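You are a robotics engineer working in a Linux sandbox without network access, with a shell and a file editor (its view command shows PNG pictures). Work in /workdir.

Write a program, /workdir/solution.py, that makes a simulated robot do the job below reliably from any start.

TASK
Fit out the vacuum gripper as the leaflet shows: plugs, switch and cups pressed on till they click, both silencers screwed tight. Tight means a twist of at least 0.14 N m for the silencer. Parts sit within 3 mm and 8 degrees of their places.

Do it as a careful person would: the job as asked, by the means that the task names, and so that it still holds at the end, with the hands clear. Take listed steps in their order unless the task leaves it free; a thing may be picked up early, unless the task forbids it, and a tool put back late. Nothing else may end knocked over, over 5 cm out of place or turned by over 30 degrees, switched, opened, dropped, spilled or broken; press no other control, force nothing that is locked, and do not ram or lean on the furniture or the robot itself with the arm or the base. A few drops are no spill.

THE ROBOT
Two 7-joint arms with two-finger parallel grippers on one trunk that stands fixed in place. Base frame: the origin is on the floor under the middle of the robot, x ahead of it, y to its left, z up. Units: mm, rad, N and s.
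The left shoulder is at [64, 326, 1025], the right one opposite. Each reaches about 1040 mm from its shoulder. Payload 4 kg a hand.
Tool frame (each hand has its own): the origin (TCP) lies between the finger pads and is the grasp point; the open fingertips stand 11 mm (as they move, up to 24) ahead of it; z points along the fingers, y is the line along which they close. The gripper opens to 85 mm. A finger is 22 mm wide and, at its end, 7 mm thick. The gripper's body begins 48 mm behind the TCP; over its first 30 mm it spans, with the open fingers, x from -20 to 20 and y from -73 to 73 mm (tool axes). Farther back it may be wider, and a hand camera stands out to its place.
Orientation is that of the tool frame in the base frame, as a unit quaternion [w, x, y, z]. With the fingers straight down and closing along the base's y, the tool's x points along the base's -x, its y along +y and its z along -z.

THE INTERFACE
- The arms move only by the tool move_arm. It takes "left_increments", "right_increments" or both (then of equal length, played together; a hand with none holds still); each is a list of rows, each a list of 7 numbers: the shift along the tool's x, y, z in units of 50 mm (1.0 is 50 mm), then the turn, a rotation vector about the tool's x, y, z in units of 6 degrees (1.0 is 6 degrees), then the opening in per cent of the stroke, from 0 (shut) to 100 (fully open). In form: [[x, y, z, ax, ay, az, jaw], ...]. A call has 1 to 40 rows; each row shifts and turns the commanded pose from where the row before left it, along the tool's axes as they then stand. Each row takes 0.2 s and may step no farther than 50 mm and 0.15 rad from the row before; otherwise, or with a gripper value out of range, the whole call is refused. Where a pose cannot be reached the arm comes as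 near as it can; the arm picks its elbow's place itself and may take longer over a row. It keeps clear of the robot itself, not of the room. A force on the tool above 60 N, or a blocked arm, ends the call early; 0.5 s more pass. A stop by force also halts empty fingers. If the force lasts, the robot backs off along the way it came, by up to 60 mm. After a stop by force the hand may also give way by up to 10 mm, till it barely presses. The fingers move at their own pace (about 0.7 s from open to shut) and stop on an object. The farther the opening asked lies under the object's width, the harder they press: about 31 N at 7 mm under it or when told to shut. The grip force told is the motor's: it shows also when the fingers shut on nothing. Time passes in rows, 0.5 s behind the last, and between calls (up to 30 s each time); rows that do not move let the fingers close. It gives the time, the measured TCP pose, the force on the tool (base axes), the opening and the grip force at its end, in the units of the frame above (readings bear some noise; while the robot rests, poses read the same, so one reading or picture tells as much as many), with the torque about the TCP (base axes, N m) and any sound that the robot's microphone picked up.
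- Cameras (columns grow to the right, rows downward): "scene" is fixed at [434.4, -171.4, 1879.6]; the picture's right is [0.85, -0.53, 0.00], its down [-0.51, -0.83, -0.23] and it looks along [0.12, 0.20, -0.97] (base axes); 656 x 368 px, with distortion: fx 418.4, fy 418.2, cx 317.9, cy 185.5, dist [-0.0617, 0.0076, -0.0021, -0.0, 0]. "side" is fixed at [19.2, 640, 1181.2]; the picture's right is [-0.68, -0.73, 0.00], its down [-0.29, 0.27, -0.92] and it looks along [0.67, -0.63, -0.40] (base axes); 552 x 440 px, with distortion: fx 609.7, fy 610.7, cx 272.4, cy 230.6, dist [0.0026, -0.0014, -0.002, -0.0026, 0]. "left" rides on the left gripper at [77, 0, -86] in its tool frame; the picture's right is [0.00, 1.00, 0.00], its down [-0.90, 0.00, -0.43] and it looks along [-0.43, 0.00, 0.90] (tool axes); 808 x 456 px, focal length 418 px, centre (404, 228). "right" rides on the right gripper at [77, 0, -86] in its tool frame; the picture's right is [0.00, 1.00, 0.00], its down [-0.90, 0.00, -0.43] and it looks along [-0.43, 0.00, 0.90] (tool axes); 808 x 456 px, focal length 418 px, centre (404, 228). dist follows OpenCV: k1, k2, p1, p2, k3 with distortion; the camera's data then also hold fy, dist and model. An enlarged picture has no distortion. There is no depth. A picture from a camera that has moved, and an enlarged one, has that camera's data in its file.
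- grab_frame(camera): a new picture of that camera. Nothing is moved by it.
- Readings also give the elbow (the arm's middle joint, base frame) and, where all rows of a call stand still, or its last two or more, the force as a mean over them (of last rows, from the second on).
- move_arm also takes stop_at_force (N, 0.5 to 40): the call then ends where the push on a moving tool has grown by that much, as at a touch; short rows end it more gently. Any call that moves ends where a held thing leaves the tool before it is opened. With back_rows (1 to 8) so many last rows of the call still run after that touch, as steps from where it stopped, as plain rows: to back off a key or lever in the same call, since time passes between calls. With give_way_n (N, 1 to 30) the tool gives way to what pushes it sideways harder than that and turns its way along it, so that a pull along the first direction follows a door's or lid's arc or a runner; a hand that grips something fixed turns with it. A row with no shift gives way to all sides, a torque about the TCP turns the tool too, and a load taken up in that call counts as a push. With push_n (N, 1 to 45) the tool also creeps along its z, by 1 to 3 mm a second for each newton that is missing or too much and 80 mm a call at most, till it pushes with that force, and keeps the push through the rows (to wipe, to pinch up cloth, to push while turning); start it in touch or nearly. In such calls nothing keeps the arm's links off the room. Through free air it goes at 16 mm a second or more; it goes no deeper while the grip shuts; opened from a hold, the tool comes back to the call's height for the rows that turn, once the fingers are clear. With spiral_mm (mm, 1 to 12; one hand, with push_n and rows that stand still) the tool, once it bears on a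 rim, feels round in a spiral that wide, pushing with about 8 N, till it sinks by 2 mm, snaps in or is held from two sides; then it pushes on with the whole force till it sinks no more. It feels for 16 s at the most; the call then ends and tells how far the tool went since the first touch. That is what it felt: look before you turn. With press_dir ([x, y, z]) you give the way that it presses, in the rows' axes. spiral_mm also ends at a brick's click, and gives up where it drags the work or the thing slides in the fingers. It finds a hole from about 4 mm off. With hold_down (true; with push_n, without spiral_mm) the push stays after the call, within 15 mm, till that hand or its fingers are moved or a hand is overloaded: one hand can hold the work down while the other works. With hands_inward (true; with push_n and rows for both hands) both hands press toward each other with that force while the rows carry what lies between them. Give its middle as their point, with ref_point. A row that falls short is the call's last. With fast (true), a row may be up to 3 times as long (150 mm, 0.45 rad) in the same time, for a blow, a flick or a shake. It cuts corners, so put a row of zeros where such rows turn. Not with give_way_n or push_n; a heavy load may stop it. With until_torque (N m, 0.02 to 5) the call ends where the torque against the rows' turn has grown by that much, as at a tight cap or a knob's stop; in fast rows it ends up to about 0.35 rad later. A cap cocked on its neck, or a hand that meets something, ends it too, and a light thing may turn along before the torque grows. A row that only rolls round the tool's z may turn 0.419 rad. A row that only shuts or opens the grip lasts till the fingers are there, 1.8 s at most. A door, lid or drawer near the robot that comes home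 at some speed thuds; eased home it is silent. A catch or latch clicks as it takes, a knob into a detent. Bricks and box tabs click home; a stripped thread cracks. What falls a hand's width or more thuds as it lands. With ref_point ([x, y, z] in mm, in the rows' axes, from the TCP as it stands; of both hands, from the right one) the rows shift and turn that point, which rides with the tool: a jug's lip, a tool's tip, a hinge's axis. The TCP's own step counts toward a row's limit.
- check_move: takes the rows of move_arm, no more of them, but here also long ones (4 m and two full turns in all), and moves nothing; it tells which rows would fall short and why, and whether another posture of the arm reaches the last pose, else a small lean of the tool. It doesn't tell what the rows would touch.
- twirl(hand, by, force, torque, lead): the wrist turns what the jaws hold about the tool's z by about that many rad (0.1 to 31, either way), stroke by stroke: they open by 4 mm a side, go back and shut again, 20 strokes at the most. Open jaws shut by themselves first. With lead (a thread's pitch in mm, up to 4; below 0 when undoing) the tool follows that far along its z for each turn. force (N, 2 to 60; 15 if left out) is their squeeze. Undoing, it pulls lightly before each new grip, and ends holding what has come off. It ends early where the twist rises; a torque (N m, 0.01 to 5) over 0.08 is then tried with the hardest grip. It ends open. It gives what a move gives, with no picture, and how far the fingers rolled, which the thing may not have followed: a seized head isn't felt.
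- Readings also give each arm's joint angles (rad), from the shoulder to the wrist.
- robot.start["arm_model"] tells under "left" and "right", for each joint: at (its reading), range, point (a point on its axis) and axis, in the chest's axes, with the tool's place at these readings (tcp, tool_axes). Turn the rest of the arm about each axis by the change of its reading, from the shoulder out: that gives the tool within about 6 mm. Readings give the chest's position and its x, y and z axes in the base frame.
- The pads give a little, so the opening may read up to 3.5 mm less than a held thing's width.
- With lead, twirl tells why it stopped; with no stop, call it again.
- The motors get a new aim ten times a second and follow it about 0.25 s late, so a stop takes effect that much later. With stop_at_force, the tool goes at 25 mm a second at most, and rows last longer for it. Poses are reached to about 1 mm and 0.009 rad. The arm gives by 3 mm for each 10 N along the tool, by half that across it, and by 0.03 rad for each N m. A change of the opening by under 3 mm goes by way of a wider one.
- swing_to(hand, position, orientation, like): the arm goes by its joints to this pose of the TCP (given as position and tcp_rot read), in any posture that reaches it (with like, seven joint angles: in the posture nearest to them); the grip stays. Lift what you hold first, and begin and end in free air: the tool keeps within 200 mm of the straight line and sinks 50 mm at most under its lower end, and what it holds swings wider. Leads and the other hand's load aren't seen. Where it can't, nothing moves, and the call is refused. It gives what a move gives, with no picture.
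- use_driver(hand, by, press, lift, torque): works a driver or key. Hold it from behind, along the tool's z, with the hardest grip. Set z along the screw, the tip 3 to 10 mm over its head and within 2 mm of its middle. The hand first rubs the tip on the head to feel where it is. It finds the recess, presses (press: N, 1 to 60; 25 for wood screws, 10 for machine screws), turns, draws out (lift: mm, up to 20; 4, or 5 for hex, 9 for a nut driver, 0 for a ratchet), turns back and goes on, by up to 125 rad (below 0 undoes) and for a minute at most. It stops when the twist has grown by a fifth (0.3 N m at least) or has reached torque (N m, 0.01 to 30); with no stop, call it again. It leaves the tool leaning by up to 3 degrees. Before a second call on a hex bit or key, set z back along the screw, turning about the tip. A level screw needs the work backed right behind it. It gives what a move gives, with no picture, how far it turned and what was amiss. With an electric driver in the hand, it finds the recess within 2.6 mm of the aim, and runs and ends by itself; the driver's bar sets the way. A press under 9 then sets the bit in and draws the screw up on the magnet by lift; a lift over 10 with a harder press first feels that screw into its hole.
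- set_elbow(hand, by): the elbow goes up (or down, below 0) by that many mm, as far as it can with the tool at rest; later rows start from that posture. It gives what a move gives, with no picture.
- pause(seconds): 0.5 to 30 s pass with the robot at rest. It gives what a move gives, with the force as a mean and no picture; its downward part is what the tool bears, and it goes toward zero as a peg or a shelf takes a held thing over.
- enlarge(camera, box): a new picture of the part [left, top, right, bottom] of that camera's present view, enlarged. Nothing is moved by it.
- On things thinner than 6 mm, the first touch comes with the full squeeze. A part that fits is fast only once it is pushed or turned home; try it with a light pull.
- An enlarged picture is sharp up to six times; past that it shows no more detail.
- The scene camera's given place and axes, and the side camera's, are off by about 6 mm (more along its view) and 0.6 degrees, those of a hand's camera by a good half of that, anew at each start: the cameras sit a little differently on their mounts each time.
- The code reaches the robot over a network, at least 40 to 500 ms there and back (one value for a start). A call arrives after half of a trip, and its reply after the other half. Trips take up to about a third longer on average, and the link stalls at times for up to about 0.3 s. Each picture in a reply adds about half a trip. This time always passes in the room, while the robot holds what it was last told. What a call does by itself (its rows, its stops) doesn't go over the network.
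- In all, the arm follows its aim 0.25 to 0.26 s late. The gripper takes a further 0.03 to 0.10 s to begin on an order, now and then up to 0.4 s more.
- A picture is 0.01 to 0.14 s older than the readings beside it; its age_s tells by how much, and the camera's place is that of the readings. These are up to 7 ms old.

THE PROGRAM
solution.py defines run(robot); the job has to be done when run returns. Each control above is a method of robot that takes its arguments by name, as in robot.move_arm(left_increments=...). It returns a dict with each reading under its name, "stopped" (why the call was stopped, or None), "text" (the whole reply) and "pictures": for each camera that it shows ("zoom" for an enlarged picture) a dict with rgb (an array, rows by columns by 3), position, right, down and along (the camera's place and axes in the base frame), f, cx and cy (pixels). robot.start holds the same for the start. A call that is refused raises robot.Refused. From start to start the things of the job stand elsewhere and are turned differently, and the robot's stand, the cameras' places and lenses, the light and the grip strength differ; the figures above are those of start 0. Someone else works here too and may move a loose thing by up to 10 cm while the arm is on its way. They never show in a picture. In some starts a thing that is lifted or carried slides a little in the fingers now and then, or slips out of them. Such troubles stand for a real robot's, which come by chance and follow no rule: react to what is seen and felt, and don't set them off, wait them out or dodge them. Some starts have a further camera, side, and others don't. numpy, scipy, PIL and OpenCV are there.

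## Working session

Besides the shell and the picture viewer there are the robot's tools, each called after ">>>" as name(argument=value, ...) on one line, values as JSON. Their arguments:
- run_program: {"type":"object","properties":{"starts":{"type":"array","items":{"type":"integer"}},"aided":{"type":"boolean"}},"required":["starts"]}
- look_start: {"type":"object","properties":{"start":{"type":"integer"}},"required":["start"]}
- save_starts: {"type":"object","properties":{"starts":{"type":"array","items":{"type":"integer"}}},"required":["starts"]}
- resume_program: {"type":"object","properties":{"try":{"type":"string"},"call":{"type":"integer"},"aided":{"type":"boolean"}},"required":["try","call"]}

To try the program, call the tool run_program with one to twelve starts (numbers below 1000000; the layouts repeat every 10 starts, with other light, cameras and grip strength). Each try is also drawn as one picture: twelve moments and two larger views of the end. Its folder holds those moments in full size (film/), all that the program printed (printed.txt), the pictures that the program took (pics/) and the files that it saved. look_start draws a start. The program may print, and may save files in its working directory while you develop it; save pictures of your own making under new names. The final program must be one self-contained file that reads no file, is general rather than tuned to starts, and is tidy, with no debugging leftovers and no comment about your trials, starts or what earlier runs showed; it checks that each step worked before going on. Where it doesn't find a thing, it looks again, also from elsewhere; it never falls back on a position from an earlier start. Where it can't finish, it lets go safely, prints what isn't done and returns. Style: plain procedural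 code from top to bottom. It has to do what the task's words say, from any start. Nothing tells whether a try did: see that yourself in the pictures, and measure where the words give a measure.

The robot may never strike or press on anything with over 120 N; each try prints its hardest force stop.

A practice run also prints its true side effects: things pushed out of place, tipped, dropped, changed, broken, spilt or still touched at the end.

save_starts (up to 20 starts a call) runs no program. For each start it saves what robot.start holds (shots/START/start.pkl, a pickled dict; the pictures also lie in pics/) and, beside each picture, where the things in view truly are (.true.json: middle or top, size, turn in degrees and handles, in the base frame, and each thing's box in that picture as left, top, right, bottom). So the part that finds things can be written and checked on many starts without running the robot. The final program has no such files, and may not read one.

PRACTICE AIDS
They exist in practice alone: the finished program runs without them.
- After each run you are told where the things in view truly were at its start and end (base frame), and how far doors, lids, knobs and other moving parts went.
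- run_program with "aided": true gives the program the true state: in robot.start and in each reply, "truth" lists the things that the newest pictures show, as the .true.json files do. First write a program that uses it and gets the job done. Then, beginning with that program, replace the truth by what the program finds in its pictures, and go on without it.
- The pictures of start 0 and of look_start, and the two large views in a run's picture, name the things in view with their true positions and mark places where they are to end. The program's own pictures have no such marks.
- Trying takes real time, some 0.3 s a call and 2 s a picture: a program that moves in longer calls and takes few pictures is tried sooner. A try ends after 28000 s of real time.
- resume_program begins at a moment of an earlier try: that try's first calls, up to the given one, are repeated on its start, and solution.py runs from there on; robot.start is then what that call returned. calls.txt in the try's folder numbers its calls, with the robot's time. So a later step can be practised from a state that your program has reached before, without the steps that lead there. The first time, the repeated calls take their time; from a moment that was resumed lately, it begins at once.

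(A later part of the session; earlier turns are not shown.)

>>> resume_program(try="012_start2", call=92, aided=true)

```text
start 2: the program ran to its end; ended at 303 s after 9 calls; force stops 0; side effects: gripper plug is still touched; picture: runs/015_start2/film.png
truly, at the start (base frame, mm): spacer sleeve middle [773.0, 308.0, 755.0], turned 21.0 degrees; spacer sleeve middle [542.0, 278.0, 755.0], turned 0.0 degrees; spacer sleeve middle [578.0, -294.0, 755.0], turned 124.0 degrees; spacer sleeve middle [664.0, -442.0, 755.0], turned -94.0 degrees; pump cartridge middle [758.0, 190.0, 772.0], turned -134.0 degrees; locating pin middle [519.0, -12.0, 763.0], turned 87.0 degrees; pump cartridge middle [616.0, 344.0, 766.0], turned 85.0 degrees; locating pin middle [601.0, 264.0, 763.0], turned 90.0 degrees; suction cup middle [605.0, 57.0, 757.0], turned 75.0 degrees; suction cup middle [620.0, -65.0, 757.0], turned -116.0 degrees; suction cup middle [720.0, -415.0, 757.0], turned 77.0 degrees; suction cup middle [542.0, -177.0, 757.0], turned 38.0 degrees; silencer middle [539.0, 70.0, 762.0], turned 49.0 degrees; blanking plug middle [629.0, 8.0, 755.0], turned 95.0 degrees; silencer middle [805.0, -366.0, 762.0], turned 57.0 degrees; blanking plug middle [612.0, -379.0, 755.0], turned 6.0 degrees
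truly, at the end (base frame, mm): spacer sleeve middle [773.0, 308.0, 755.0], turned 21.0 degrees; spacer sleeve middle [542.0, 278.0, 755.0], turned 0.0 degrees; spacer sleeve middle [578.0, -294.0, 755.0], turned 124.0 degrees; spacer sleeve middle [664.0, -442.0, 755.0], turned -94.0 degrees; pump cartridge middle [758.0, 190.0, 772.0], turned -134.0 degrees; locating pin middle [519.0, -12.0, 763.0], turned 87.0 degrees; pump cartridge middle [616.0, 344.0, 766.0], turned 85.0 degrees; locating pin middle [601.0, 264.0, 763.0], turned 90.0 degrees; suction cup middle [605.0, 57.0, 757.0], turned 75.0 degrees; suction cup middle [620.0, -65.0, 757.0], turned -116.0 degrees; suction cup middle [720.0, -415.0, 757.0], turned 77.0 degrees; suction cup middle [542.0, -177.0, 757.0], turned 38.0 degrees; silencer middle [539.0, 70.0, 762.0], turned 49.0 degrees; blanking plug middle [555.0, -27.0, 748.0], turned 115.0 degrees; silencer middle [805.0, -366.0, 762.0], turned 57.0 degrees; blanking plug middle [670.0, -86.0, 889.0], turned -84.0 degrees
(53.4, -48, 128.5, 30, -20) [0.22 1.07 0.56 0.33 1.62 1.27] False
(53.4, -48, 160, 30, -20) [0.22 1.06 0.47 0.34 1.71 1.3 ] False
(53.4, -48, 128.5, 15, -20) [0.22 0.96 0.78 0.35 1.42 1.47] False
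(53.4, -48, 128.5, 30, -15) [0.26 1.03 0.61 0.25 1.57 1.3 ] True
 back True
(53.4, -48, 128.5, 0, -20) [0.22 0.88 0.96 0.36 1.24 1.68] False
(53.4, -48, 128.5, 30, -20) [0.22 1.07 0.56 0.33 1.62 1.27] False
right hand would fall short: row 1 (row 1: joint 6 at its end (1 is at the shoulder); short by 153.0 mm and 0.908 rad; another posture of the arm reaches the last pose)
by rows True [ 53.91 -48.24 127.53] [0.166, 1.08, -0.227, 0.557, -0.138, 1.602, -1.33] [420.1, 503.9, 1134.5] [109.6, 355.4, 1437.3]
cpu 0 calls 3 views 0 t 303 {}
```

```bash
cd /workdir && ls && wc -l src/* && cat build.sh && cat src/a_data.py src/b_geom.py
```

```text
build.sh
dev.py
dev2.py
ex.py
pics
runs
shots
solution.py
src
start0
w
  102 src/a_data.py
  183 src/b_geom.py
  223 src/c_robot.py
  284 src/d_vision.py
  104 src/dev_tail.py
  141 src/e_find.py
  218 src/f_things.py
  189 src/g_plan.py
  359 src/h_work.py
   30 src/z_run.py
 1833 total
#!/bin/bash
cd /workdir
if [ "$1" = final ]; then cat src/[a-z]_*.py > solution.py; else cat src/[a-z]_*.py src/dev_tail.py $1 > solution.py; fi
cat src/[a-z]_*.py > w/sol.py
python3 -m pyflakes w/sol.py 2>/dev/null; python3 -c "import ast;ast.parse(open('solution.py').read())"
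"""Fit out the vacuum gripper as its leaflet shows.

Places are given in the cell frame. Its origin is the middle of the gripper body's top face,
x runs to the right along the body, y away from its lettered side and z up. The program finds
this frame in its pictures. Units: mm, rad, N.
"""
import itertools

import cv2
import numpy as np
from scipy.spatial.transform import Rotation

UP = np.array([0.0, 0.0, 1.0])
TABLE = -50.0
PLATE_HEIGHT = 790.0
TABLE_AREA = (-405, 620, -239, 330)

# The room's fixed furniture: x, y and z limits, and the radius of its upright edges.
FURNITURE = [
    (-405, 1200, -239, 470, -90, TABLE - 0.9, 0),
    (-1200, 1200, 460, 560, -90, 900, 0),
    (-1200, -438, -232, 470, 50, 103, 0),
    (-640, -482, -155, -30, 100, 185, 0),
    (-1000, -490, 130, 470, 100, 700, 0),
    (342, 850, -700, -115, 140, 180, 32),
]

# Round features of the body: x, y, radius, height, radius of the bore's mouth, colour.
BOSSES = [(x, y, 6, 42, 2.4, "steel") for x in (-100, 100) for y in (-52, 52)] + [
    (-104, 0, 10.5, 16, 0, "steel"), (104, 0, 10.5, 16, 0, "steel"),
    (-45, 48, 11.5, 26, 0, "brass"), (15, 48, 11.5, 26, 0, "brass"),
    (50, -50, 10.5, 14, 0, "black"), (-45, -2, 10.5, 14, 0, "black"),
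    (-23, -46, 9.5, 12, 0, "black"), (-1, -46, 9.5, 12, 0, "black"),
]

# The parts; heights count from a part's foot. grip: the heights between which the fingers hold it; width: the
# opening at which they do; press: the most force for seating it. A turned part has sections (a colour and
# pairs of height and radius) and marks (colour, height and radius of a round spot on one of its ends).
PARTS = {
    "plug": dict(colour="red", grip=(12, 30), width=15.8, press=24, clicks=True, marks=[],
                 sections=[("red", (0, 4.3), (1, 5), (12, 5)), ("red", (12, 8), (29.3, 8), (30, 7.4))]),
    "switch": dict(colour="green", grip=(12, 36), width=28, press=30, clicks=True),
    "pin": dict(colour="steel", grip=(14, 38), width=11.9, press=12, clicks=False, marks=[],
                sections=[("steel", (0, 5.3), (0.8, 6), (38, 6)), ("steel", (38, 6), (46, 1.7))]),
    "cartridge": dict(colour="orange", grip=(22, 46), width=14.1, press=14, clicks=False, marks=[],
                      sections=[("orange", (0, 6.3), (0.8, 7), (46, 7)), ("white", (46, 5), (52, 5))]),
    "silencer": dict(colour="black", grip=(16, 44), width=28.9, press=6, clicks=False, marks=[],
                     sections=[("black", (0, 15), (12, 15)), ("white", (12, 14.2), (37.5, 14.2)),
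                               ("black", (37.5, 14.3), (43, 14.3), (44, 13.4))]),
    "sleeve": dict(colour="black", grip=(4, 30), width=21.6, press=12, clicks=False,
                   marks=[("black", 30, 6.7), ("black", 0, 6.7)],
                   sections=[("black", (0, 10), (0.6, 10.5), (29.4, 10.5), (30, 10))]),
    "cup": dict(colour="blue", grip=(20, 41), width=37.2, press=30, clicks=True, marks=[("blue", 25, 2.9)],
                sections=[("brass", (0, 10.8), (16, 10.8)), ("blue", (16, 12.5), (20.5, 16.6), (25.5, 12.5)),
                          ("blue", (25.5, 12.5), (33.5, 19.6), (34, 19.6))]),
}

# Hues in degrees, with their spread, in the plane of log(red / green) and log(blue / green).
HUES = {"red": (0, 15), "orange": (-43, 12), "brass": (-68, 12), "green": (-155, 25), "blue": (130, 25)}

# The silencers' thread: its pitch (mm), and the twist (N m) to which they are tightened.
PITCH, TIGHT = 1.5, 0.22

# Between places, all that the hand carries keeps above this height; and it never plans for less room than this.
CRUISE, LEAST_ROOM = 85.0, 1.4

# The merit from which a find counts as sure.
SURE = 0.57

# The leaflet's steps in order: the part, where its foot belongs, and the height at which it meets its seat.
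STEPS = (
    [("plug", (50, -50, 2), 14), ("plug", (-45, -2, 2), 14), ("switch", (-12, -46, 0), 12)]
    + [("pin", (x, 0, 0), 16) for x in (-104, 104)]
    + [("cartridge", (x, 48, 0), 26) for x in (-45, 15)]
    + [("silencer", (x, 48, 18.5), 26) for x in (-45, 15)]
    + [("sleeve", (x, y, 0), 42) for y in (52, -52) for x in (-100, 100)]
    + [("cup", (x, y, 30), 42) for y in (52, -52) for x in (-100, 100)]
)

# Rounds of places for the hand camera, each with the point of the table that it looks at.
VIEWPOINTS = [
    [((-260, -170, 340), (-275, -100)), ((-240, 110, 340), (-250, 40)), ((20, 130, 340), (20, 50)),
     ((290, 110, 340), (330, 20)), ((260, -150, 340), (275, -90)), ((0, -190, 340), (0, -110))],
    [((170, -170, 220), (400, -150)), ((420, 40, 260), (440, -100)), ((400, 120, 300), (450, 150)), ((150, 130, 260), (150, 150)),
     ((-120, 130, 260), (-140, 150)), ((-290, -20, 270), (-330, 0)), ((-150, -150, 240), (-170, -140))],
]

# The two loose storage plates: x, y and radius of their collars.
NESTS = {
    "left nest": [(-30, 29, 12), (-30, -21, 12), (30, 29, 11), (30, -21, 11)],
    "right nest": [(-30, 29, 10), (30, 29, 10), (-11, -21, 10), (11, -21, 8)],
}
NEST_TOP = TABLE + 6

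# The arm: upper arm, forearm, wrist to TCP; and the hand camera in the tool frame.
UPPER_ARM, FOREARM, WRIST = 420.8, 314.4, 309.5
CAMERA_AT = np.array([77.0, 0.0, -86.0])
CAMERA_AXES = np.array([[0, 1, 0], [-0.9028, 0, -0.4301], [-0.4301, 0, 0.9028]]).T
HANDS = ("left", "right")

# What the program knows at run time.
STATE = {}


# ---------------------------------------------------------------- geometry

def rot(vector):
    return cv2.Rodrigues(np.asarray(vector, float))[0]


def rot_x(angle):
    return rot([angle, 0, 0])


def rot_y(angle):
    return rot([0, angle, 0])


def rot_z(angle):
    return rot([0, 0, angle])


def rotvec(R):
    return Rotation.from_matrix(R).as_rotvec()


def unit(vector):
    return vector / max(np.linalg.norm(vector), 1e-9)


def tool_axes(yaw, lean):
    """Fingers down, camera side toward yaw, the fingers leaning toward the camera side."""
    return rot_z(yaw) @ np.diag([1.0, -1.0, -1.0]) @ rot_y(lean)


def lathe(profile, x=0.0, y=0.0):
    """Points of a turned shape, from (height, radius) pairs."""
    a = np.linspace(0, 2 * np.pi, 40, endpoint=False)
    return np.vstack([np.c_[x + r * np.cos(a), y + r * np.sin(a), np.full(40, z)] for z, r in profile])


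def corners(x0, x1, y0, y1, z0, z1):
    return np.array(list(itertools.product((x0, x1), (y0, y1), (z0, z1))), float)


def piece(points, colour, order_at=None):
    """A convex piece of a shape. Pieces hide each other by the distance of order_at."""
    return dict(points=points, colour=colour, order_at=points.mean(0) if order_at is None else np.array(order_at))


def block(x0, x1, y0, y1, z0, z1, radius=0.0):
    """A solid for clearance checks. Its rows: the middle, three of axes, half sizes, the radius of its upright edges."""
    low, high = np.array([x0, y0, z0], float), np.array([x1, y1, z1], float)
    return np.vstack([(low + high) / 2, np.eye(3), (high - low) / 2 - [radius, radius, 0], np.full(3, radius)])


def column(x, y, radius, z0, z1):
    return block(x - radius, x + radius, y - radius, y + radius, z0, z1, radius)


def placed(solids, p, R):
    return [np.vstack([p + R @ solid[0], R @ solid[1:4], solid[4:]]) for solid in solids]


def distances(points, solids):
    """From each solid to each point; below 0 the point lies inside."""
    d = np.abs((points - solids[:, :1]) @ solids[:, 1:4]) - solids[:, 4:5]
    x, y, z = d[..., 0], d[..., 1], d[..., 2]
    across = np.sqrt(np.maximum(x, 0) ** 2 + np.maximum(y, 0) ** 2) + np.minimum(np.maximum(x, y), 0) - solids[:, 5, :1]
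    return np.sqrt(np.maximum(across, 0) ** 2 + np.maximum(z, 0) ** 2) + np.minimum(np.maximum(across, z), 0)


def gap(balls, solids):
    """Least distance between balls (rows of x, y, z, radius) and solids; below 0 they overlap."""
    return float((distances(balls[:, :3], np.asarray(solids)) - balls[:, 3]).min()) if len(solids) and len(balls) else 99.0


def body_model():
    shape = [piece(corners(-124, 124, -74, 74, -0.1, 0), "steel", (0, 0, -900))]
    solids = [block(-124, 124, -74, 74, -21, 0), block(-100, 100, -60, 60, TABLE, -20)]
    for x, y, r, h, bore, colour in BOSSES:
        chamfer = 1.5 if bore else 0.5
        shape.append(piece(lathe([(0, r), (h - chamfer, r), (h, r - chamfer)], x, y), colour))
        if bore:
            shape.append(piece(lathe([(h, bore)], x, y), "black"))
        solids.append(column(x, y, r, 0, h))
    return dict(shape=shape, solids=solids)


def nest_model(collars):
    shape, solids = [piece(corners(-57, 57, -54.5, 54.5, 5.9, 6), "steel", (0, 0, -900))], [block(-57, 57, -54.5, 54.5, 0, 6)]
    for x, y, r in collars:
        shape += [piece(lathe([(6, r), (18, r)], x, y), "steel"), piece(lathe([(18, r - 4.5)], x, y), "steel")]
        solids.append(column(x, y, r, 6, 18))
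    return dict(shape=shape, solids=solids)


def leaflet_model():
    """An A3 board that leans back on a base plate; its origin is the middle of its front edge."""
    foot, lean = np.array([0, 0, 4.0]), rot_x(-np.pi / 6)
    return dict(shape=[piece(corners(-210, 210, 0, 0.1, 0, 297) @ lean.T + foot, "white")],
                solids=placed([block(-212, 212, -2, 8, -4, 300)], foot, lean) + [block(-212, 212, 0, 160, 0, 6)])


def turned_model(sections, marks):
    shape, solids = [], []
    for colour, *profile in sections:
        low, high = profile[0][0], profile[-1][0]
        shape.append(piece(lathe(profile), colour, (0, 0, (low + high) / 2)))
        solids.append(column(0, 0, max(r for _, r in profile), low, high))
    for colour, z, r in marks:
        shape.append(piece(lathe([(z, r)]), colour, (0, 0, high + 1 if z else -1)))
    return dict(shape=shape, solids=solids)


def switch_model():
    """A box with rounded edges, a thick and a thin stem below, and a display with lettering on top."""
    rounding = np.array([1.5 * unit(np.array(d, float)) for d in itertools.product((-1, 0, 1), repeat=3)])
    box = (corners(-19.5, 19.5, -12.5, 12.5, 13.5, 34.5)[:, None] + rounding).reshape(-1, 3)
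    shape = [piece(box, "green", (0, 0, 18)), piece(corners(-15, 15, -8.5, 8.5, 36, 36), "black", (0, 0, 54)),
             piece(corners(-4.3, 12.2, -3.3, 3.3, 36, 36), "letters", (0, 0, 54.1)),
             piece(lathe([(0, 4.3), (0.7, 5), (12, 5)], -11), "brass", (-0.1, 0, 6)),
             piece(lathe([(0, 2), (0.7, 2.6), (12, 2.6)], 11), "steel", (0.1, 0, 6))]
    return dict(shape=shape, solids=[block(-21, 21, -14, 14, 12, 36), column(-11, 0, 5, 0, 12), column(11, 0, 2.6, 0, 12)])


def all_models():
    models = {name: nest_model(collars) for name, collars in NESTS.items()}
    models.update(body=body_model(), leaflet=leaflet_model())
    for kind, part in PARTS.items():
        models[kind] = switch_model() if kind == "switch" else turned_model(part["sections"], part["marks"])
    for model in models.values():
        model["points"] = np.vstack([part["points"] for part in model["shape"]])
        model["middle"] = (model["points"].min(0) + model["points"].max(0)) / 2
    return models


MODELS = all_models()


# ---------------------------------------------------------------- the hand's shape

def fingertip(opening):
    """How far the fingertips stand ahead of the TCP."""
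    return -33 + np.sqrt(57.5 ** 2 - (opening / 2 - 5.5) ** 2)


def finger_pieces(opening):
    """Convex pieces of both fingers with their links, in the tool frame."""
    pad, tip = opening / 2, fingertip(opening)
    y, z = pad + 7.7, tip - 44.5
    pieces = [
        corners(-11, 11, pad, pad + 7.7, tip - 38, tip),
        np.vstack([corners(-7.5, 7.5, pad + 2, pad + 11, tip - 20, tip - 2),
                   corners(-13.5, 13.5, pad + 1, pad + 15, z - 5, z + 9)]),
        corners(-13.5, 13.5, pad + 1, y + 25, z - 13, z + 6),
        np.vstack([corners(-20, 20, y - 7, y + 7, z - 7, z + 7), corners(-20, 20, 6, 20, -85, -70)]),
        np.vstack([corners(-13.5, 13.5, y + 11, y + 25, z - 13, z + 1),
                   corners(-13.5, 13.5, 50, 63 + 0.13 * opening, -92, -66)]),
    ]
    return pieces + [points * [1, -1, 1] for points in pieces]


def hand_balls(opening):
    """The hand up to the wrist as balls in the tool frame; all but the fingers with some margin."""
    pad, tip = opening / 2, fingertip(opening)
    y, z = pad + 7.7, tip - 44.5
    balls = [(x, pad + d, tip - k, 0) for x in (-11, -5.5, 0, 5.5, 11) for d in (0, 7.7) for k in (0, 6, 13, 21, 29, 37)]
    balls += [(x, pad + 8 + 0.1 * k, tip - k, 4) for x in (-4, 4) for k in range(6, 38, 6)]
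    balls += [(x, y + d, z - 0.3 * d, 8.5) for x in (-7, 7) for d in (0, 9, 18)]
    for t in np.linspace(0, 1, 5):
        balls += [(x, y + t * (13 - y), z + t * (-77 - z), 8.5) for x in (-13, 13)]
        balls += [(x, (1 - t) * (y + 18) + t * (57 + 0.13 * opening), z - 6 + t * (-77 - z), 9) for x in (-7, 7)]
    balls += [(x, -y, z, r) for x, y, z, r in balls]
    balls += [(x, y, -60, 15) for x in (-5, 5) for y in (-12, 0, 12)]
    balls += [(0, y, -85, 25) for y in (-40, -20, 0, 20, 40)]
    balls += [(-42, y, z, 16) for y in (-8, 8) for z in (-86, -100, -112)]
    balls += [(x, y, z, 20) for x, z in ((78, -89), (85, -101), (58, -112)) for y in (-10, 10)]
    balls += [(60, y, -145, 30) for y in (-28, 0, 28)]
    balls += [(0, 0, z, 53) for z in range(-125, -290, -30)] + [(0, 0, -WRIST, 72)]
    return np.array(balls, float)


def moved_balls(balls, p, R):
    return np.c_[balls[:, :3] @ R.T + p, balls[:, 3]]
```

```bash
cd /workdir && cat src/c_robot.py src/d_vision.py
```

```text
# ---------------------------------------------------------------- readings and moves

def call(control, **arguments):
    reply = getattr(STATE["robot"], control)(**arguments)
    STATE["readings"].update(reply)
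    if reply.get("heard"):
        STATE["sounds"].append(str(reply["heard"]))
    return reply


def reading(hand, name):
    return STATE["readings"][hand + "_" + name]


def tool_pose(hand):
    """The measured TCP and tool axes in the cell frame."""
    origin, axes = STATE["frame"][hand]
    w, x, y, z = reading(hand, "tcp_rot")
    return axes.T @ (reading(hand, "position") - origin), axes.T @ Rotation.from_quat([x, y, z, w]).as_matrix()


def row(hand, shift=(0, 0, 0), turn=(0, 0, 0)):
    jaw = float(np.clip(STATE["jaw"][hand] / 0.85, 0, 100))
    return [float(s) / 50 for s in shift] + [float(np.degrees(t)) / 6 for t in turn] + [jaw]


def play(hand, rows, **options):
    """Play rows. Gives the last reply, and whether the hand got through them all."""
    for first in range(0, len(rows), 40):
        reply = call("move_arm", **{hand + "_increments": rows[first:first + 40]}, **options)
        if reply["stopped"] or any("out of reach" in key for key in reply):
            STATE["aim"][hand] = tool_pose(hand)
            return reply, False
    return reply, True


def move(hand, p, R=None, step=30.0, **options):
    """Move in a straight line. True if nothing stopped the hand."""
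    start, axes = STATE["aim"][hand]
    R = axes if R is None else R
    turn = rotvec(axes.T @ R)
    count = int(max(1, np.ceil(np.linalg.norm(p - start) / step), np.ceil(np.linalg.norm(turn) / 0.14)))
    rows = [row(hand, (axes @ rot(turn * k / count)).T @ (p - start) / count, turn / count) for k in range(count)]
    STATE["aim"][hand] = (np.array(p, float), R)
    return play(hand, rows + [row(hand)], **options)[1]


def nudge(hand, shift, **options):
    return move(hand, STATE["aim"][hand][0] + shift, **options)


def follow(hand, poses, **options):
    return all(move(hand, p, R, **options) for p, R in poses)


def settle(hand, p, R, within=0.4):
    """Correct the aim till the measured pose is the wanted one."""
    for attempt in range(4):
        (at, axes), (aim, aim_axes) = tool_pose(hand), STATE["aim"][hand]
        miss = p - at
        if np.linalg.norm(miss * [1, 1, 0.4]) < within and np.linalg.norm(rotvec(R @ axes.T)) < 0.012:
            break
        share = 1 if attempt < 2 else 0.6
        move(hand, aim + share * miss, rot(share * rotvec(R @ axes.T)) @ aim_axes, step=12)
    STATE["aim"][hand] = (np.array(p, float), R)


def force(hand):
    """The force on the tool in the cell frame."""
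    return STATE["frame"][hand][1].T @ reading(hand, "ft_force")


def rest(hand):
    """Stand still for a moment, so that force and torque read as means."""
    play(hand, [row(hand)] * 3)


def holding(hand):
    return STATE["held"] is not None and abs(reading(hand, "opening") - STATE["held"]["width"]) < 6


def set_jaw(hand, opening):
    STATE["jaw"][hand] = opening
    play(hand, [row(hand)])
    return reading(hand, "opening")


def swing(hand, p, R):
    """Go to a pose by the joints, elbow up. True if the hand got there."""
    origin, axes = STATE["frame"][hand]
    x, y, z, w = Rotation.from_matrix(axes @ R).as_quat()
    side = 1 if hand == "right" else -1
    q = joints(hand, p, R)
    like = [side * q[0], q[1], 0, q[2], -side * q[3], q[4], -side * q[5]]
    try:
        reply = call("swing_to", hand=hand, position=(origin + axes @ p).tolist(),
                     orientation=[float(w), float(x), float(y), float(z)], like=[float(a) for a in like])
    except STATE["robot"].Refused:
        return False
    arrived = not reply["stopped"] and np.linalg.norm(tool_pose(hand)[0] - p) < 6
    STATE["aim"][hand] = (np.array(p, float), R) if arrived else tool_pose(hand)
    return arrived


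# ---------------------------------------------------------------- reach and clearance

def shoulder(hand):
    return np.array([60.0, 330.0 if hand == "left" else -330.0, 1025.0])


def shoulder_in_cell(hand):
    origin, axes = STATE["frame"][hand]
    return axes.T @ (shoulder(hand) - origin)


def joints(hand, p, R):
    """Angles of the elbow-up posture: bearing, shoulder, elbow and the wrist's three."""
    origin, axes = STATE["frame"][hand]
    wrist = origin + axes @ (p - WRIST * R[:, 2]) - shoulder(hand)
    span = np.linalg.norm(wrist)
    elbow = np.arccos(np.clip((span ** 2 - UPPER_ARM ** 2 - FOREARM ** 2) / (2 * UPPER_ARM * FOREARM), -1, 1))
    bearing = np.arctan2(wrist[1], wrist[0])
    lift = np.arccos(wrist[2] / span) - np.arctan2(FOREARM * np.sin(elbow), UPPER_ARM + FOREARM * np.cos(elbow))
    M = (rot_z(bearing) @ rot_y(lift + elbow)).T @ axes @ R
    sign = 1 if M[0, 2] >= 0 else -1
    return np.array([bearing, lift, elbow, np.arctan2(sign * M[1, 2], sign * M[0, 2]),
                     sign * np.arccos(np.clip(M[2, 2], -1, 1)), np.arctan2(-sign * M[2, 1], sign * M[2, 0])])


def arm_places(hand, q):
    """The elbow, the TCP and the tool axes at these angles, in the cell frame."""
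    origin, axes = STATE["frame"][hand]
    upper = axes.T @ rot_z(q[0]) @ rot_y(q[1])
    fore = upper @ rot_y(q[2])
    R = fore @ rot_z(q[3]) @ rot_y(q[4]) @ rot_z(q[5] + np.pi)
    elbow = shoulder_in_cell(hand) + UPPER_ARM * upper[:, 2]
    return elbow, elbow + FOREARM * fore[:, 2] + WRIST * R[:, 2], R


def strain(hand, p, R):
    """How awkward a pose is for the arm; infinite where it is out of reach."""
    q = joints(hand, p, R)
    if not (0.3 < q[2] < 2.3 and abs(q[0]) < 2.6 and abs(q[4]) < 1.92 and abs(q[5]) < 2.85):
        return np.inf
    stretched = 4 * max(0, 0.6 - q[2])
    cramped = 4 * max(0, 0.15 - q[1]) + 4 * max(0, 0.3 - abs(q[4]))
    return stretched + cramped + 0.25 * abs(q[5]) + 0.3 * abs(q[3])


def clearance(hand, p, R, balls, solids):
    """Least distance of the hand (balls in the tool frame) and the forearm from the solids, as far as it matters."""
    elbow = arm_places(hand, joints(hand, p, R))[0]
    wrist = p - WRIST * R[:, 2]
    balls = np.vstack([moved_balls(balls, p, R), [(*(wrist + t * (elbow - wrist)), 70) for t in (0.25, 0.5, 0.75, 1)]])
    front = np.linalg.norm(balls[:, :3] - p, axis=1) < 45
    away = distances(p[None], solids)[:, 0]
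    return min(gap(balls[front], solids[away < 75]), gap(balls[~front], solids[(away < 150) | (solids[:, 4].max(1) > 70)]))


def solids_of(things):
    return [solid for thing in things for solid in placed(MODELS[thing["kind"]]["solids"], thing["p"], thing["R"])]


def obstacles(*without):
    others = [thing for thing in STATE["things"] if not any(thing is other for other in (*without, STATE["held"]))]
    return np.array([block(*limits) for limits in FURNITURE] + MODELS["body"]["solids"] + solids_of(others))


def load_balls(kind, hold, spare=0.0):
    """A held part as balls in the tool frame."""
    points = MODELS[kind]["points"][::5] @ hold[1].T + hold[0]
    return np.c_[points, np.full(len(points), spare)]


def travel(hand, p, R):
    """Swing to a pose, by way of higher stops where the direct way is not clear."""
    other, held = HANDS[hand == "left"], STATE["held"]
    if STATE["busy"] == other and not park(other):
        return False
    STATE["busy"] = hand
    balls, solids = hand_balls(reading(hand, "opening")), obstacles()
    if held:
        balls = np.vstack([balls, load_balls(held["kind"], held["hold"])])

    def room(q):
        return clearance(hand, *arm_places(hand, q)[1:], balls, solids)

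    for _ in range(2):
        start, goal = joints(hand, *tool_pose(hand)), joints(hand, p, R)
        wanted = min(20, 0.8 * room(start), 0.8 * room(goal))
        if np.abs(goal - start).max() < 0.12:
            return move(hand, p, R)
        routes = []
        for first, second in ((0, 0), (0.15, 0), (0, 0.15), (0.15, 0.15), (0.3, 0.3), (0.5, 0.5)):
            stops = [q - [0, a, 0, 0, 0, 0] for q, a in ((start, first), (goal, second)) if a] + [goal]
            least = min(room(a + t * (b - a)) for a, b in zip([start] + stops, stops) for t in np.linspace(0, 1, 17))
            routes.append((min(least, wanted), stops))
            if least >= wanted:
                break
        least, stops = max(routes, key=lambda route: route[0])
        if least > min(wanted, 3) - 1e-6 and all(swing(hand, *arm_places(hand, q)[1:]) for q in stops):
            return True
        if held and not holding(hand):
            return False
        swing(hand, *arm_places(hand, joints(hand, *tool_pose(hand)) - [0, 0.2, 0, 0, 0, 0])[1:])
    return False


def rest_pose(hand):
    """High up near the shoulder, turned a little away from the other arm."""
    origin, axes = STATE["frame"][hand]
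    bearing = 0.45 if hand == "left" else -0.45
    p = shoulder(hand) + rot_z(bearing) @ [400, 0, 110]
    return axes.T @ (p - origin), axes.T @ tool_axes(bearing, 0.1)


def park(hand):
    STATE["busy"] = None
    parked = travel(hand, *rest_pose(hand))
    STATE["busy"] = None
    return parked


# ---------------------------------------------------------------- pictures

def make_view(picture, hand=None):
    """A picture with its camera's place, prepared for finding edges."""
    rgb, f = picture["rgb"], picture["f"]
    centre = np.array([picture["cx"], picture["cy"]]) - 0.5
    if picture.get("dist") is not None:
        K = np.array([[f, 0, centre[0]], [0, f, centre[1]], [0, 0, 1]])
        rgb = cv2.undistort(rgb, K * [[1], [1], [1]] + np.diag([0, picture["fy"] - f, 0]), np.array(picture["dist"]), None, K)
    u, _, vt = np.linalg.svd(np.stack([picture["right"], picture["down"], picture["along"]], 1))
    view = dict(hand=hand, given=(np.array(picture["position"], float), u @ vt), f=f, centre=centre, rgb=rgb,
                soft=cv2.GaussianBlur(np.sqrt(rgb.astype(np.float32)), (0, 0), 0.8), fields={},
                cover=np.full(rgb.shape[:2], -999, np.float32))
    view["c"], view["C"] = view["given"]
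    if hand:
        place_camera(view, STATE["frame"][hand], STATE["mount"][hand])
        p, R = tool_pose(hand)
        for points in finger_pieces(reading(hand, "opening")):
            paint(view, view["cover"], points @ R.T + p, 999)
        view["cover"] = cv2.dilate(view["cover"], np.ones((5, 5)))
    return view


def place_camera(view, frame, mount):
    """Set the camera's place c and axes C in the cell frame, allowing for how it sits on its mount."""
    (origin, axes), (position, given) = frame, view["given"]
    view["c"] = axes.T @ (position + given @ mount[:3] - origin)
    view["C"] = axes.T @ given @ rot(mount[3:] / 1000)


def project(view, points):
    d = (points - view["c"]).reshape(-1, 3) @ view["C"]
    return (d[:, :2] * (view["f"] / np.maximum(d[:, 2:], 1)) + view["centre"]).reshape(points.shape[:-1] + (2,))


def on_plane(view, pixels, z):
    rays = np.c_[(pixels - view["centre"]) / view["f"], np.ones(len(pixels))] @ view["C"].T
    return view["c"] + rays * (z - view["c"][2]) / np.minimum(rays[:, 2:], -1e-3)


def paint(view, image, points, value):
    points = points[(points - view["c"]) @ view["C"][:, 2] > 3]
    if len(points) > 2:
        cv2.fillConvexPoly(image, cv2.convexHull(np.clip(project(view, points), -2e4, 2e4).round().astype(np.int32)), value)


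def behind(view, solids):
    """The view, knowing that these solids hide what lies below them. Its cover holds their heights."""
    slabs = []
    for solid in solids:
        middle, axes, half, radius = solid[0], solid[1:4], solid[4], solid[5, 0]
        rim = (corners(-half[0], half[0], -half[1], half[1], 0, 0)[::2, None] + lathe([(0, radius)])[::5]).reshape(-1, 3)
        levels = np.linspace(-half[2], half[2], int(min(2 + half[2] / 4, 25)))
        slabs += [np.vstack([rim + low * UP, rim + high * UP]) @ axes.T + middle for low, high in zip(levels, levels[1:])]
    cover = np.full_like(view["cover"], -999)
    for points in sorted(slabs, key=lambda points: points[:, 2].max()):
        paint(view, cover, points, points[:, 2].max())
    return dict(view, cover=np.maximum(view["cover"], cv2.dilate(cover, np.ones((5, 5)))))


def shrunk(view, times):
    """The view with fewer pixels, for rough searches."""
    def smaller(image, way):
        return cv2.resize(image, None, fx=1 / times, fy=1 / times, interpolation=way)

    return dict(view, f=view["f"] / times, centre=(view["centre"] + 0.5) / times - 0.5, fields={},
                soft=cv2.GaussianBlur(smaller(view["soft"], cv2.INTER_AREA), (0, 0), 0.6),
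                cover=smaller(view["cover"], cv2.INTER_NEAREST))


def look_up(image, pixels, outside=0.0):
    """The image's values at an array of places."""
    flat = pixels.reshape(-1, pixels.shape[-2], 2).astype(np.float32)
    values = cv2.remap(image, flat, None, cv2.INTER_LINEAR, borderMode=cv2.BORDER_CONSTANT, borderValue=(outside,) * 4)
    return values.reshape(pixels.shape[:-1] + image.shape[2:])


def take_view(hand, target=None, width=0):
    """A picture from the hand; with a target, enlarged to about that width (mm) round it."""
    call("pause", seconds=0.5)
    if target is None:
        return make_view(call("grab_frame", camera=hand)["pictures"][hand], hand)
    p, R = tool_pose(hand)
    d = (target - p - R @ CAMERA_AT) @ R @ CAMERA_AXES
    size = np.array([808, 456])
    half = size / 2 * np.clip(418 * width / d[2] / 456, 1 / 3, 1)
    middle = np.clip(d[:2] / d[2] * 418 + size / 2, half, size - half)
    box = [int(round(b)) for b in (*(middle - half), *(middle + half))]
    return make_view(call("enlarge", camera=hand, box=box)["pictures"]["zoom"], hand)


def draw_shape(view, shape, p, R):
    """The shape's pieces as they cover each other in this view.

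    Gives an image of piece numbers (-1 where there is none), its top left corner in the view,
    and the pieces from back to front, each with the points and pixels of its rim.
    """
    c = R.T @ (view["c"] - p)
    rims = []
    for index in np.argsort([-np.linalg.norm(part["order_at"] - c) for part in shape]):
        points = shape[index]["points"]
        pixels = np.clip(project(view, points @ R.T + p), -2e4, 2e4)
        hull = cv2.convexHull(pixels.astype(np.float32), returnPoints=False)[:, 0]
        rims.append((index, points[hull], pixels[hull]))
    every, size = np.vstack([rim[2] for rim in rims]), np.array(view["cover"].shape[::-1])
    low, high = np.clip(every.min(0) - 4, 0, size - 1).astype(int), np.clip(every.max(0) + 5, 1, size).astype(int)
    layers = np.full((high - low)[::-1], -1, np.int16)
    for index, _, pixels in rims:
        cv2.fillConvexPoly(layers, np.round((pixels - low) * 16).astype(np.int32), int(index), shift=4)
    return layers, low, rims


def whole_outline(view, shape, p, R, spacing=4.0):
    """Points of the shape that would show as edges in this view, and their normals in the picture."""
    layers, low, rims = draw_shape(view, shape, p, R)
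    rank_of, found = np.full(len(shape) + 1, -1), []
    for rank, (index, points, pixels) in enumerate(rims):
        rank_of[index] = rank
        if shape[index]["colour"] == "letters":
            continue
        sides = pixels - np.roll(pixels, 1, 0)
        lengths = np.linalg.norm(sides, axis=1) + 1e-9
        ends = np.cumsum(lengths)
        marks = np.arange(spacing / 2, ends[-1], max(spacing, ends[-1] / 300))
        k = np.searchsorted(ends, marks)
        back = ((ends[k] - marks) / lengths[k])[:, None]
        found.append((points[k] * (1 - back) + points[k - 1] * back, sides[k, ::-1] * [1, -1] / lengths[k, None], np.full(len(k), rank)))
    points, normals, ranks = (np.concatenate(values) for values in zip(*found))
    pixels = project(view, points @ R.T + p) - low
    outer, inner = (np.clip(np.round(pixels + s * normals).astype(int), 0, np.array(layers.shape[::-1]) - 1) for s in (2, -2))
    shown = (rank_of[layers[outer[:, 1], outer[:, 0]]] < ranks) & (rank_of[layers[inner[:, 1], inner[:, 0]]] <= ranks)
    return points[shown], normals[shown]


def outline(view, shape, p, R):
    """The part of the outline that is in sight."""
    points, normals = whole_outline(view, shape, p, R)
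    seen = in_sight(view, points @ R.T + p) if len(points) else []
    return points[seen], normals[seen]


def in_sight(view, points):
    """Which points lie in the picture, with nothing known in front of them."""
    pixels = project(view, points)
    return look_up(view["cover"], pixels, 999.0) < points[..., 2] + 1


def nearest_edges(view, pixels, normals, reach):
    """How far along each normal the best edge lies (pixels), and its strength."""
    steps = np.arange(-reach - 1, reach + 1.01, 0.5)
    line = cv2.remap(view["soft"], (pixels[:, None] + normals[:, None] * steps[:, None]).astype(np.float32), None,
                     cv2.INTER_LINEAR, borderMode=cv2.BORDER_REPLICATE)
    slope, steps = np.linalg.norm(line[:, 2:] - line[:, :-2], axis=2), steps[1:-1]
    peaks = np.zeros_like(slope)
    peaks[:, 1:-1] = slope[:, 1:-1] * (slope[:, 1:-1] >= np.maximum(slope[:, 2:], slope[:, :-2]))
    k = np.clip((np.sqrt(peaks) * np.exp(-0.5 * (steps / reach) ** 2)).argmax(1), 1, len(steps) - 2)
    i = np.arange(len(k))
    before, top, after = slope[i, k - 1], slope[i, k], slope[i, k + 1]
    return steps[k] + 0.5 * np.clip(0.5 * (before - after) / np.minimum(before - 2 * top + after, -1e-6), -0.5, 0.5), peaks[i, k]


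def fit_edges(shape, views, arrange, spread, reaches, x=None):
    """Fit a shape's outline to the edges in the views.

    arrange(x) gives the shape's pose for the unknowns x, and may move the cameras;
    spread is how far each unknown is expected to lie from 0. Gives x and the share of edges met.
    """
    spread = np.array(spread, float)
    x, met = np.zeros(len(spread)) if x is None else x, 0.0
    for reach in reaches:
        p, R = arrange(x)
        matches, trust, total = [], [], 0
        for view in views:
            points, normals = outline(view, shape, p, R)
            if len(points) > 5:
                pixels = project(view, points @ R.T + p)
                offset, strength = nearest_edges(view, pixels, normals, reach)
                good = strength > 0.12
                total += len(points)
                matches.append((view, points[good], normals[good], ((pixels * normals).sum(1) + offset)[good]))
                trust.append(np.full(good.sum(), 4 * min(1, 40 / len(points))))
        if not matches:
            break

        def misses(x):
            p, R = arrange(x)
            return np.concatenate([(project(view, points @ R.T + p) * normals).sum(1) - edge
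                                   for view, points, normals, edge in matches])

        miss = misses(x)
        slopes = np.array([misses(x + step) - miss for step in np.diag(spread) / 100]) * 100
        change = np.zeros(len(x))
        for _ in range(6):
            weighted = slopes * np.concatenate(trust) / (1 + ((miss + change @ slopes) / max(0.6, reach / 4)) ** 2)
            change = -np.linalg.solve(weighted @ slopes.T + np.eye(len(x)), weighted @ miss + x / spread)
        x = x + change * spread
        met = (np.abs(miss + change @ slopes) < 1.0).sum() / total
    arrange(x)
    return x, met


def edge_field(view):
    """Per pixel: the edge's direction as a doubled angle, scaled by how clear the edge is."""
    fields = view["fields"]
    if "edges" not in fields:
        gx, gy = (cv2.Sobel(view["soft"], cv2.CV_32F, *order, scale=0.125) for order in ((1, 0), (0, 1)))
        xx, yy, xy = (gx * gx).sum(2), (gy * gy).sum(2), (gx * gy).sum(2)
        field = np.dstack([xx - yy, 2 * xy]) * (np.tanh(np.sqrt(xx + yy) / 0.2) / (xx + yy + 1e-6))[..., None]
        fields["edges"] = cv2.GaussianBlur(field, (0, 0), 0.7)
    return fields["edges"]


def ramp(values, zero, one):
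    return np.clip((values - zero) / (one - zero), 0, 1)


def colour_field(view, colour):
    """Per pixel: how well it agrees with a colour, from 0 to 1."""
    fields = view["fields"]
    if colour not in fields:
        logs = np.log(view["soft"] ** 2 + 8)
        red, blue, light = logs[..., 0] - logs[..., 1], logs[..., 2] - logs[..., 1], logs.mean(2)
        hue, vivid = np.degrees(np.arctan2(blue, red)), np.hypot(red, blue)
        dark = ramp(light - (np.percentile(light, 65) + 5.0) / 2, -0.45, -0.9)
        for name, (middle, spread) in HUES.items():
            fields[name] = ramp(vivid, 0.18, 0.32) * ramp(np.abs((hue - middle + 180) % 360 - 180), spread + 10, spread)
        fields["black"] = dark * ramp(vivid, 0.45, 0.3)
        fields["white"] = (1 - dark) * ramp(vivid, 0.35, 0.22)
        fields["steel"] = ramp(light, 3.6, 4.1) * ramp(vivid, 0.4, 0.28)
        fields["letters"] = 1 - dark
    return fields[colour]


def sweep(view, field, points, shifts):
    """A field's values at the points, for each shift of them, and which are in sight."""
    a, b = ((points - view["c"]) @ view["C"]).astype(np.float32), (shifts @ view["C"]).astype(np.float32)
    scale = np.float32(view["f"]) / np.maximum(a[:, 2, None] + b[:, 2], 1)
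    x, y = ((a[:, k, None] + b[:, k]) * scale + np.float32(view["centre"][k]) for k in (0, 1))
    cover = cv2.remap(view["cover"], x, y, cv2.INTER_NEAREST, borderMode=cv2.BORDER_CONSTANT, borderValue=999)
    return cv2.remap(field, x, y, cv2.INTER_LINEAR), cover < points[:, 2, None] + shifts[:, 2] + 1


def edge_scores(view, shape, p, R, shifts):
    """For each shift of the shape: how well edges follow its outline, and the share of it in sight."""
    points, normals = whole_outline(view, shape, p, R)
    if not len(points):
        return np.zeros(len(shifts)), np.zeros(len(shifts))
    some = np.linspace(0, len(points) - 1, min(len(points), 90)).astype(int)
    edges, seen = sweep(view, edge_field(view), points[some] @ R.T + p, shifts)
    nx, ny = normals[some].T.astype(np.float32)
    along = (nx * nx - ny * ny) @ (edges[..., 0] * seen) + (2 * nx * ny) @ (edges[..., 1] * seen)
    return along / np.maximum(seen.sum(0), 1), seen.mean(0)


def colour_scores(view, shape, p, R, shifts):
    """For each shift of the shape: how well the picture agrees with its colours."""
    layers, low, _ = draw_shape(view, shape, p, R)
    agree, total = np.zeros(len(shifts)), np.full(len(shifts), 1e-6)
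    for index, part in enumerate(shape):
        pixels = np.argwhere(layers == index)[:, ::-1] + low
        if len(pixels):
            points = on_plane(view, pixels[::1 + len(pixels) // 23], (R @ part["points"].mean(0) + p)[2])
            values, seen = sweep(view, colour_field(view, part["colour"]), points, shifts)
            agree += np.sqrt(len(pixels)) * (values * seen).mean(0)
            total += np.sqrt(len(pixels)) * seen.mean(0)
    return agree / total


def scores(kind, views, p, R, shifts=np.zeros((1, 3))):
    """How well a thing at this pose, for each shift, explains the views; and how many views' worth of it they show."""
    shape, total, sight = MODELS[kind]["shape"], np.zeros(len(shifts)), np.zeros(len(shifts))
    for view in views:
        edges, seen = edge_scores(view, shape, p, R, shifts)
        if seen.any():
            total += seen * edges * (colour_scores(view, shape, p, R, shifts) if kind in PARTS else 1)
            sight += seen
    return total / np.maximum(sight, 0.5), sight


def square_grid(half, step):
    line = np.arange(-half, half + 1e-6, step)
    return np.array([(x, y, 0.0) for x in line for y in line])
```

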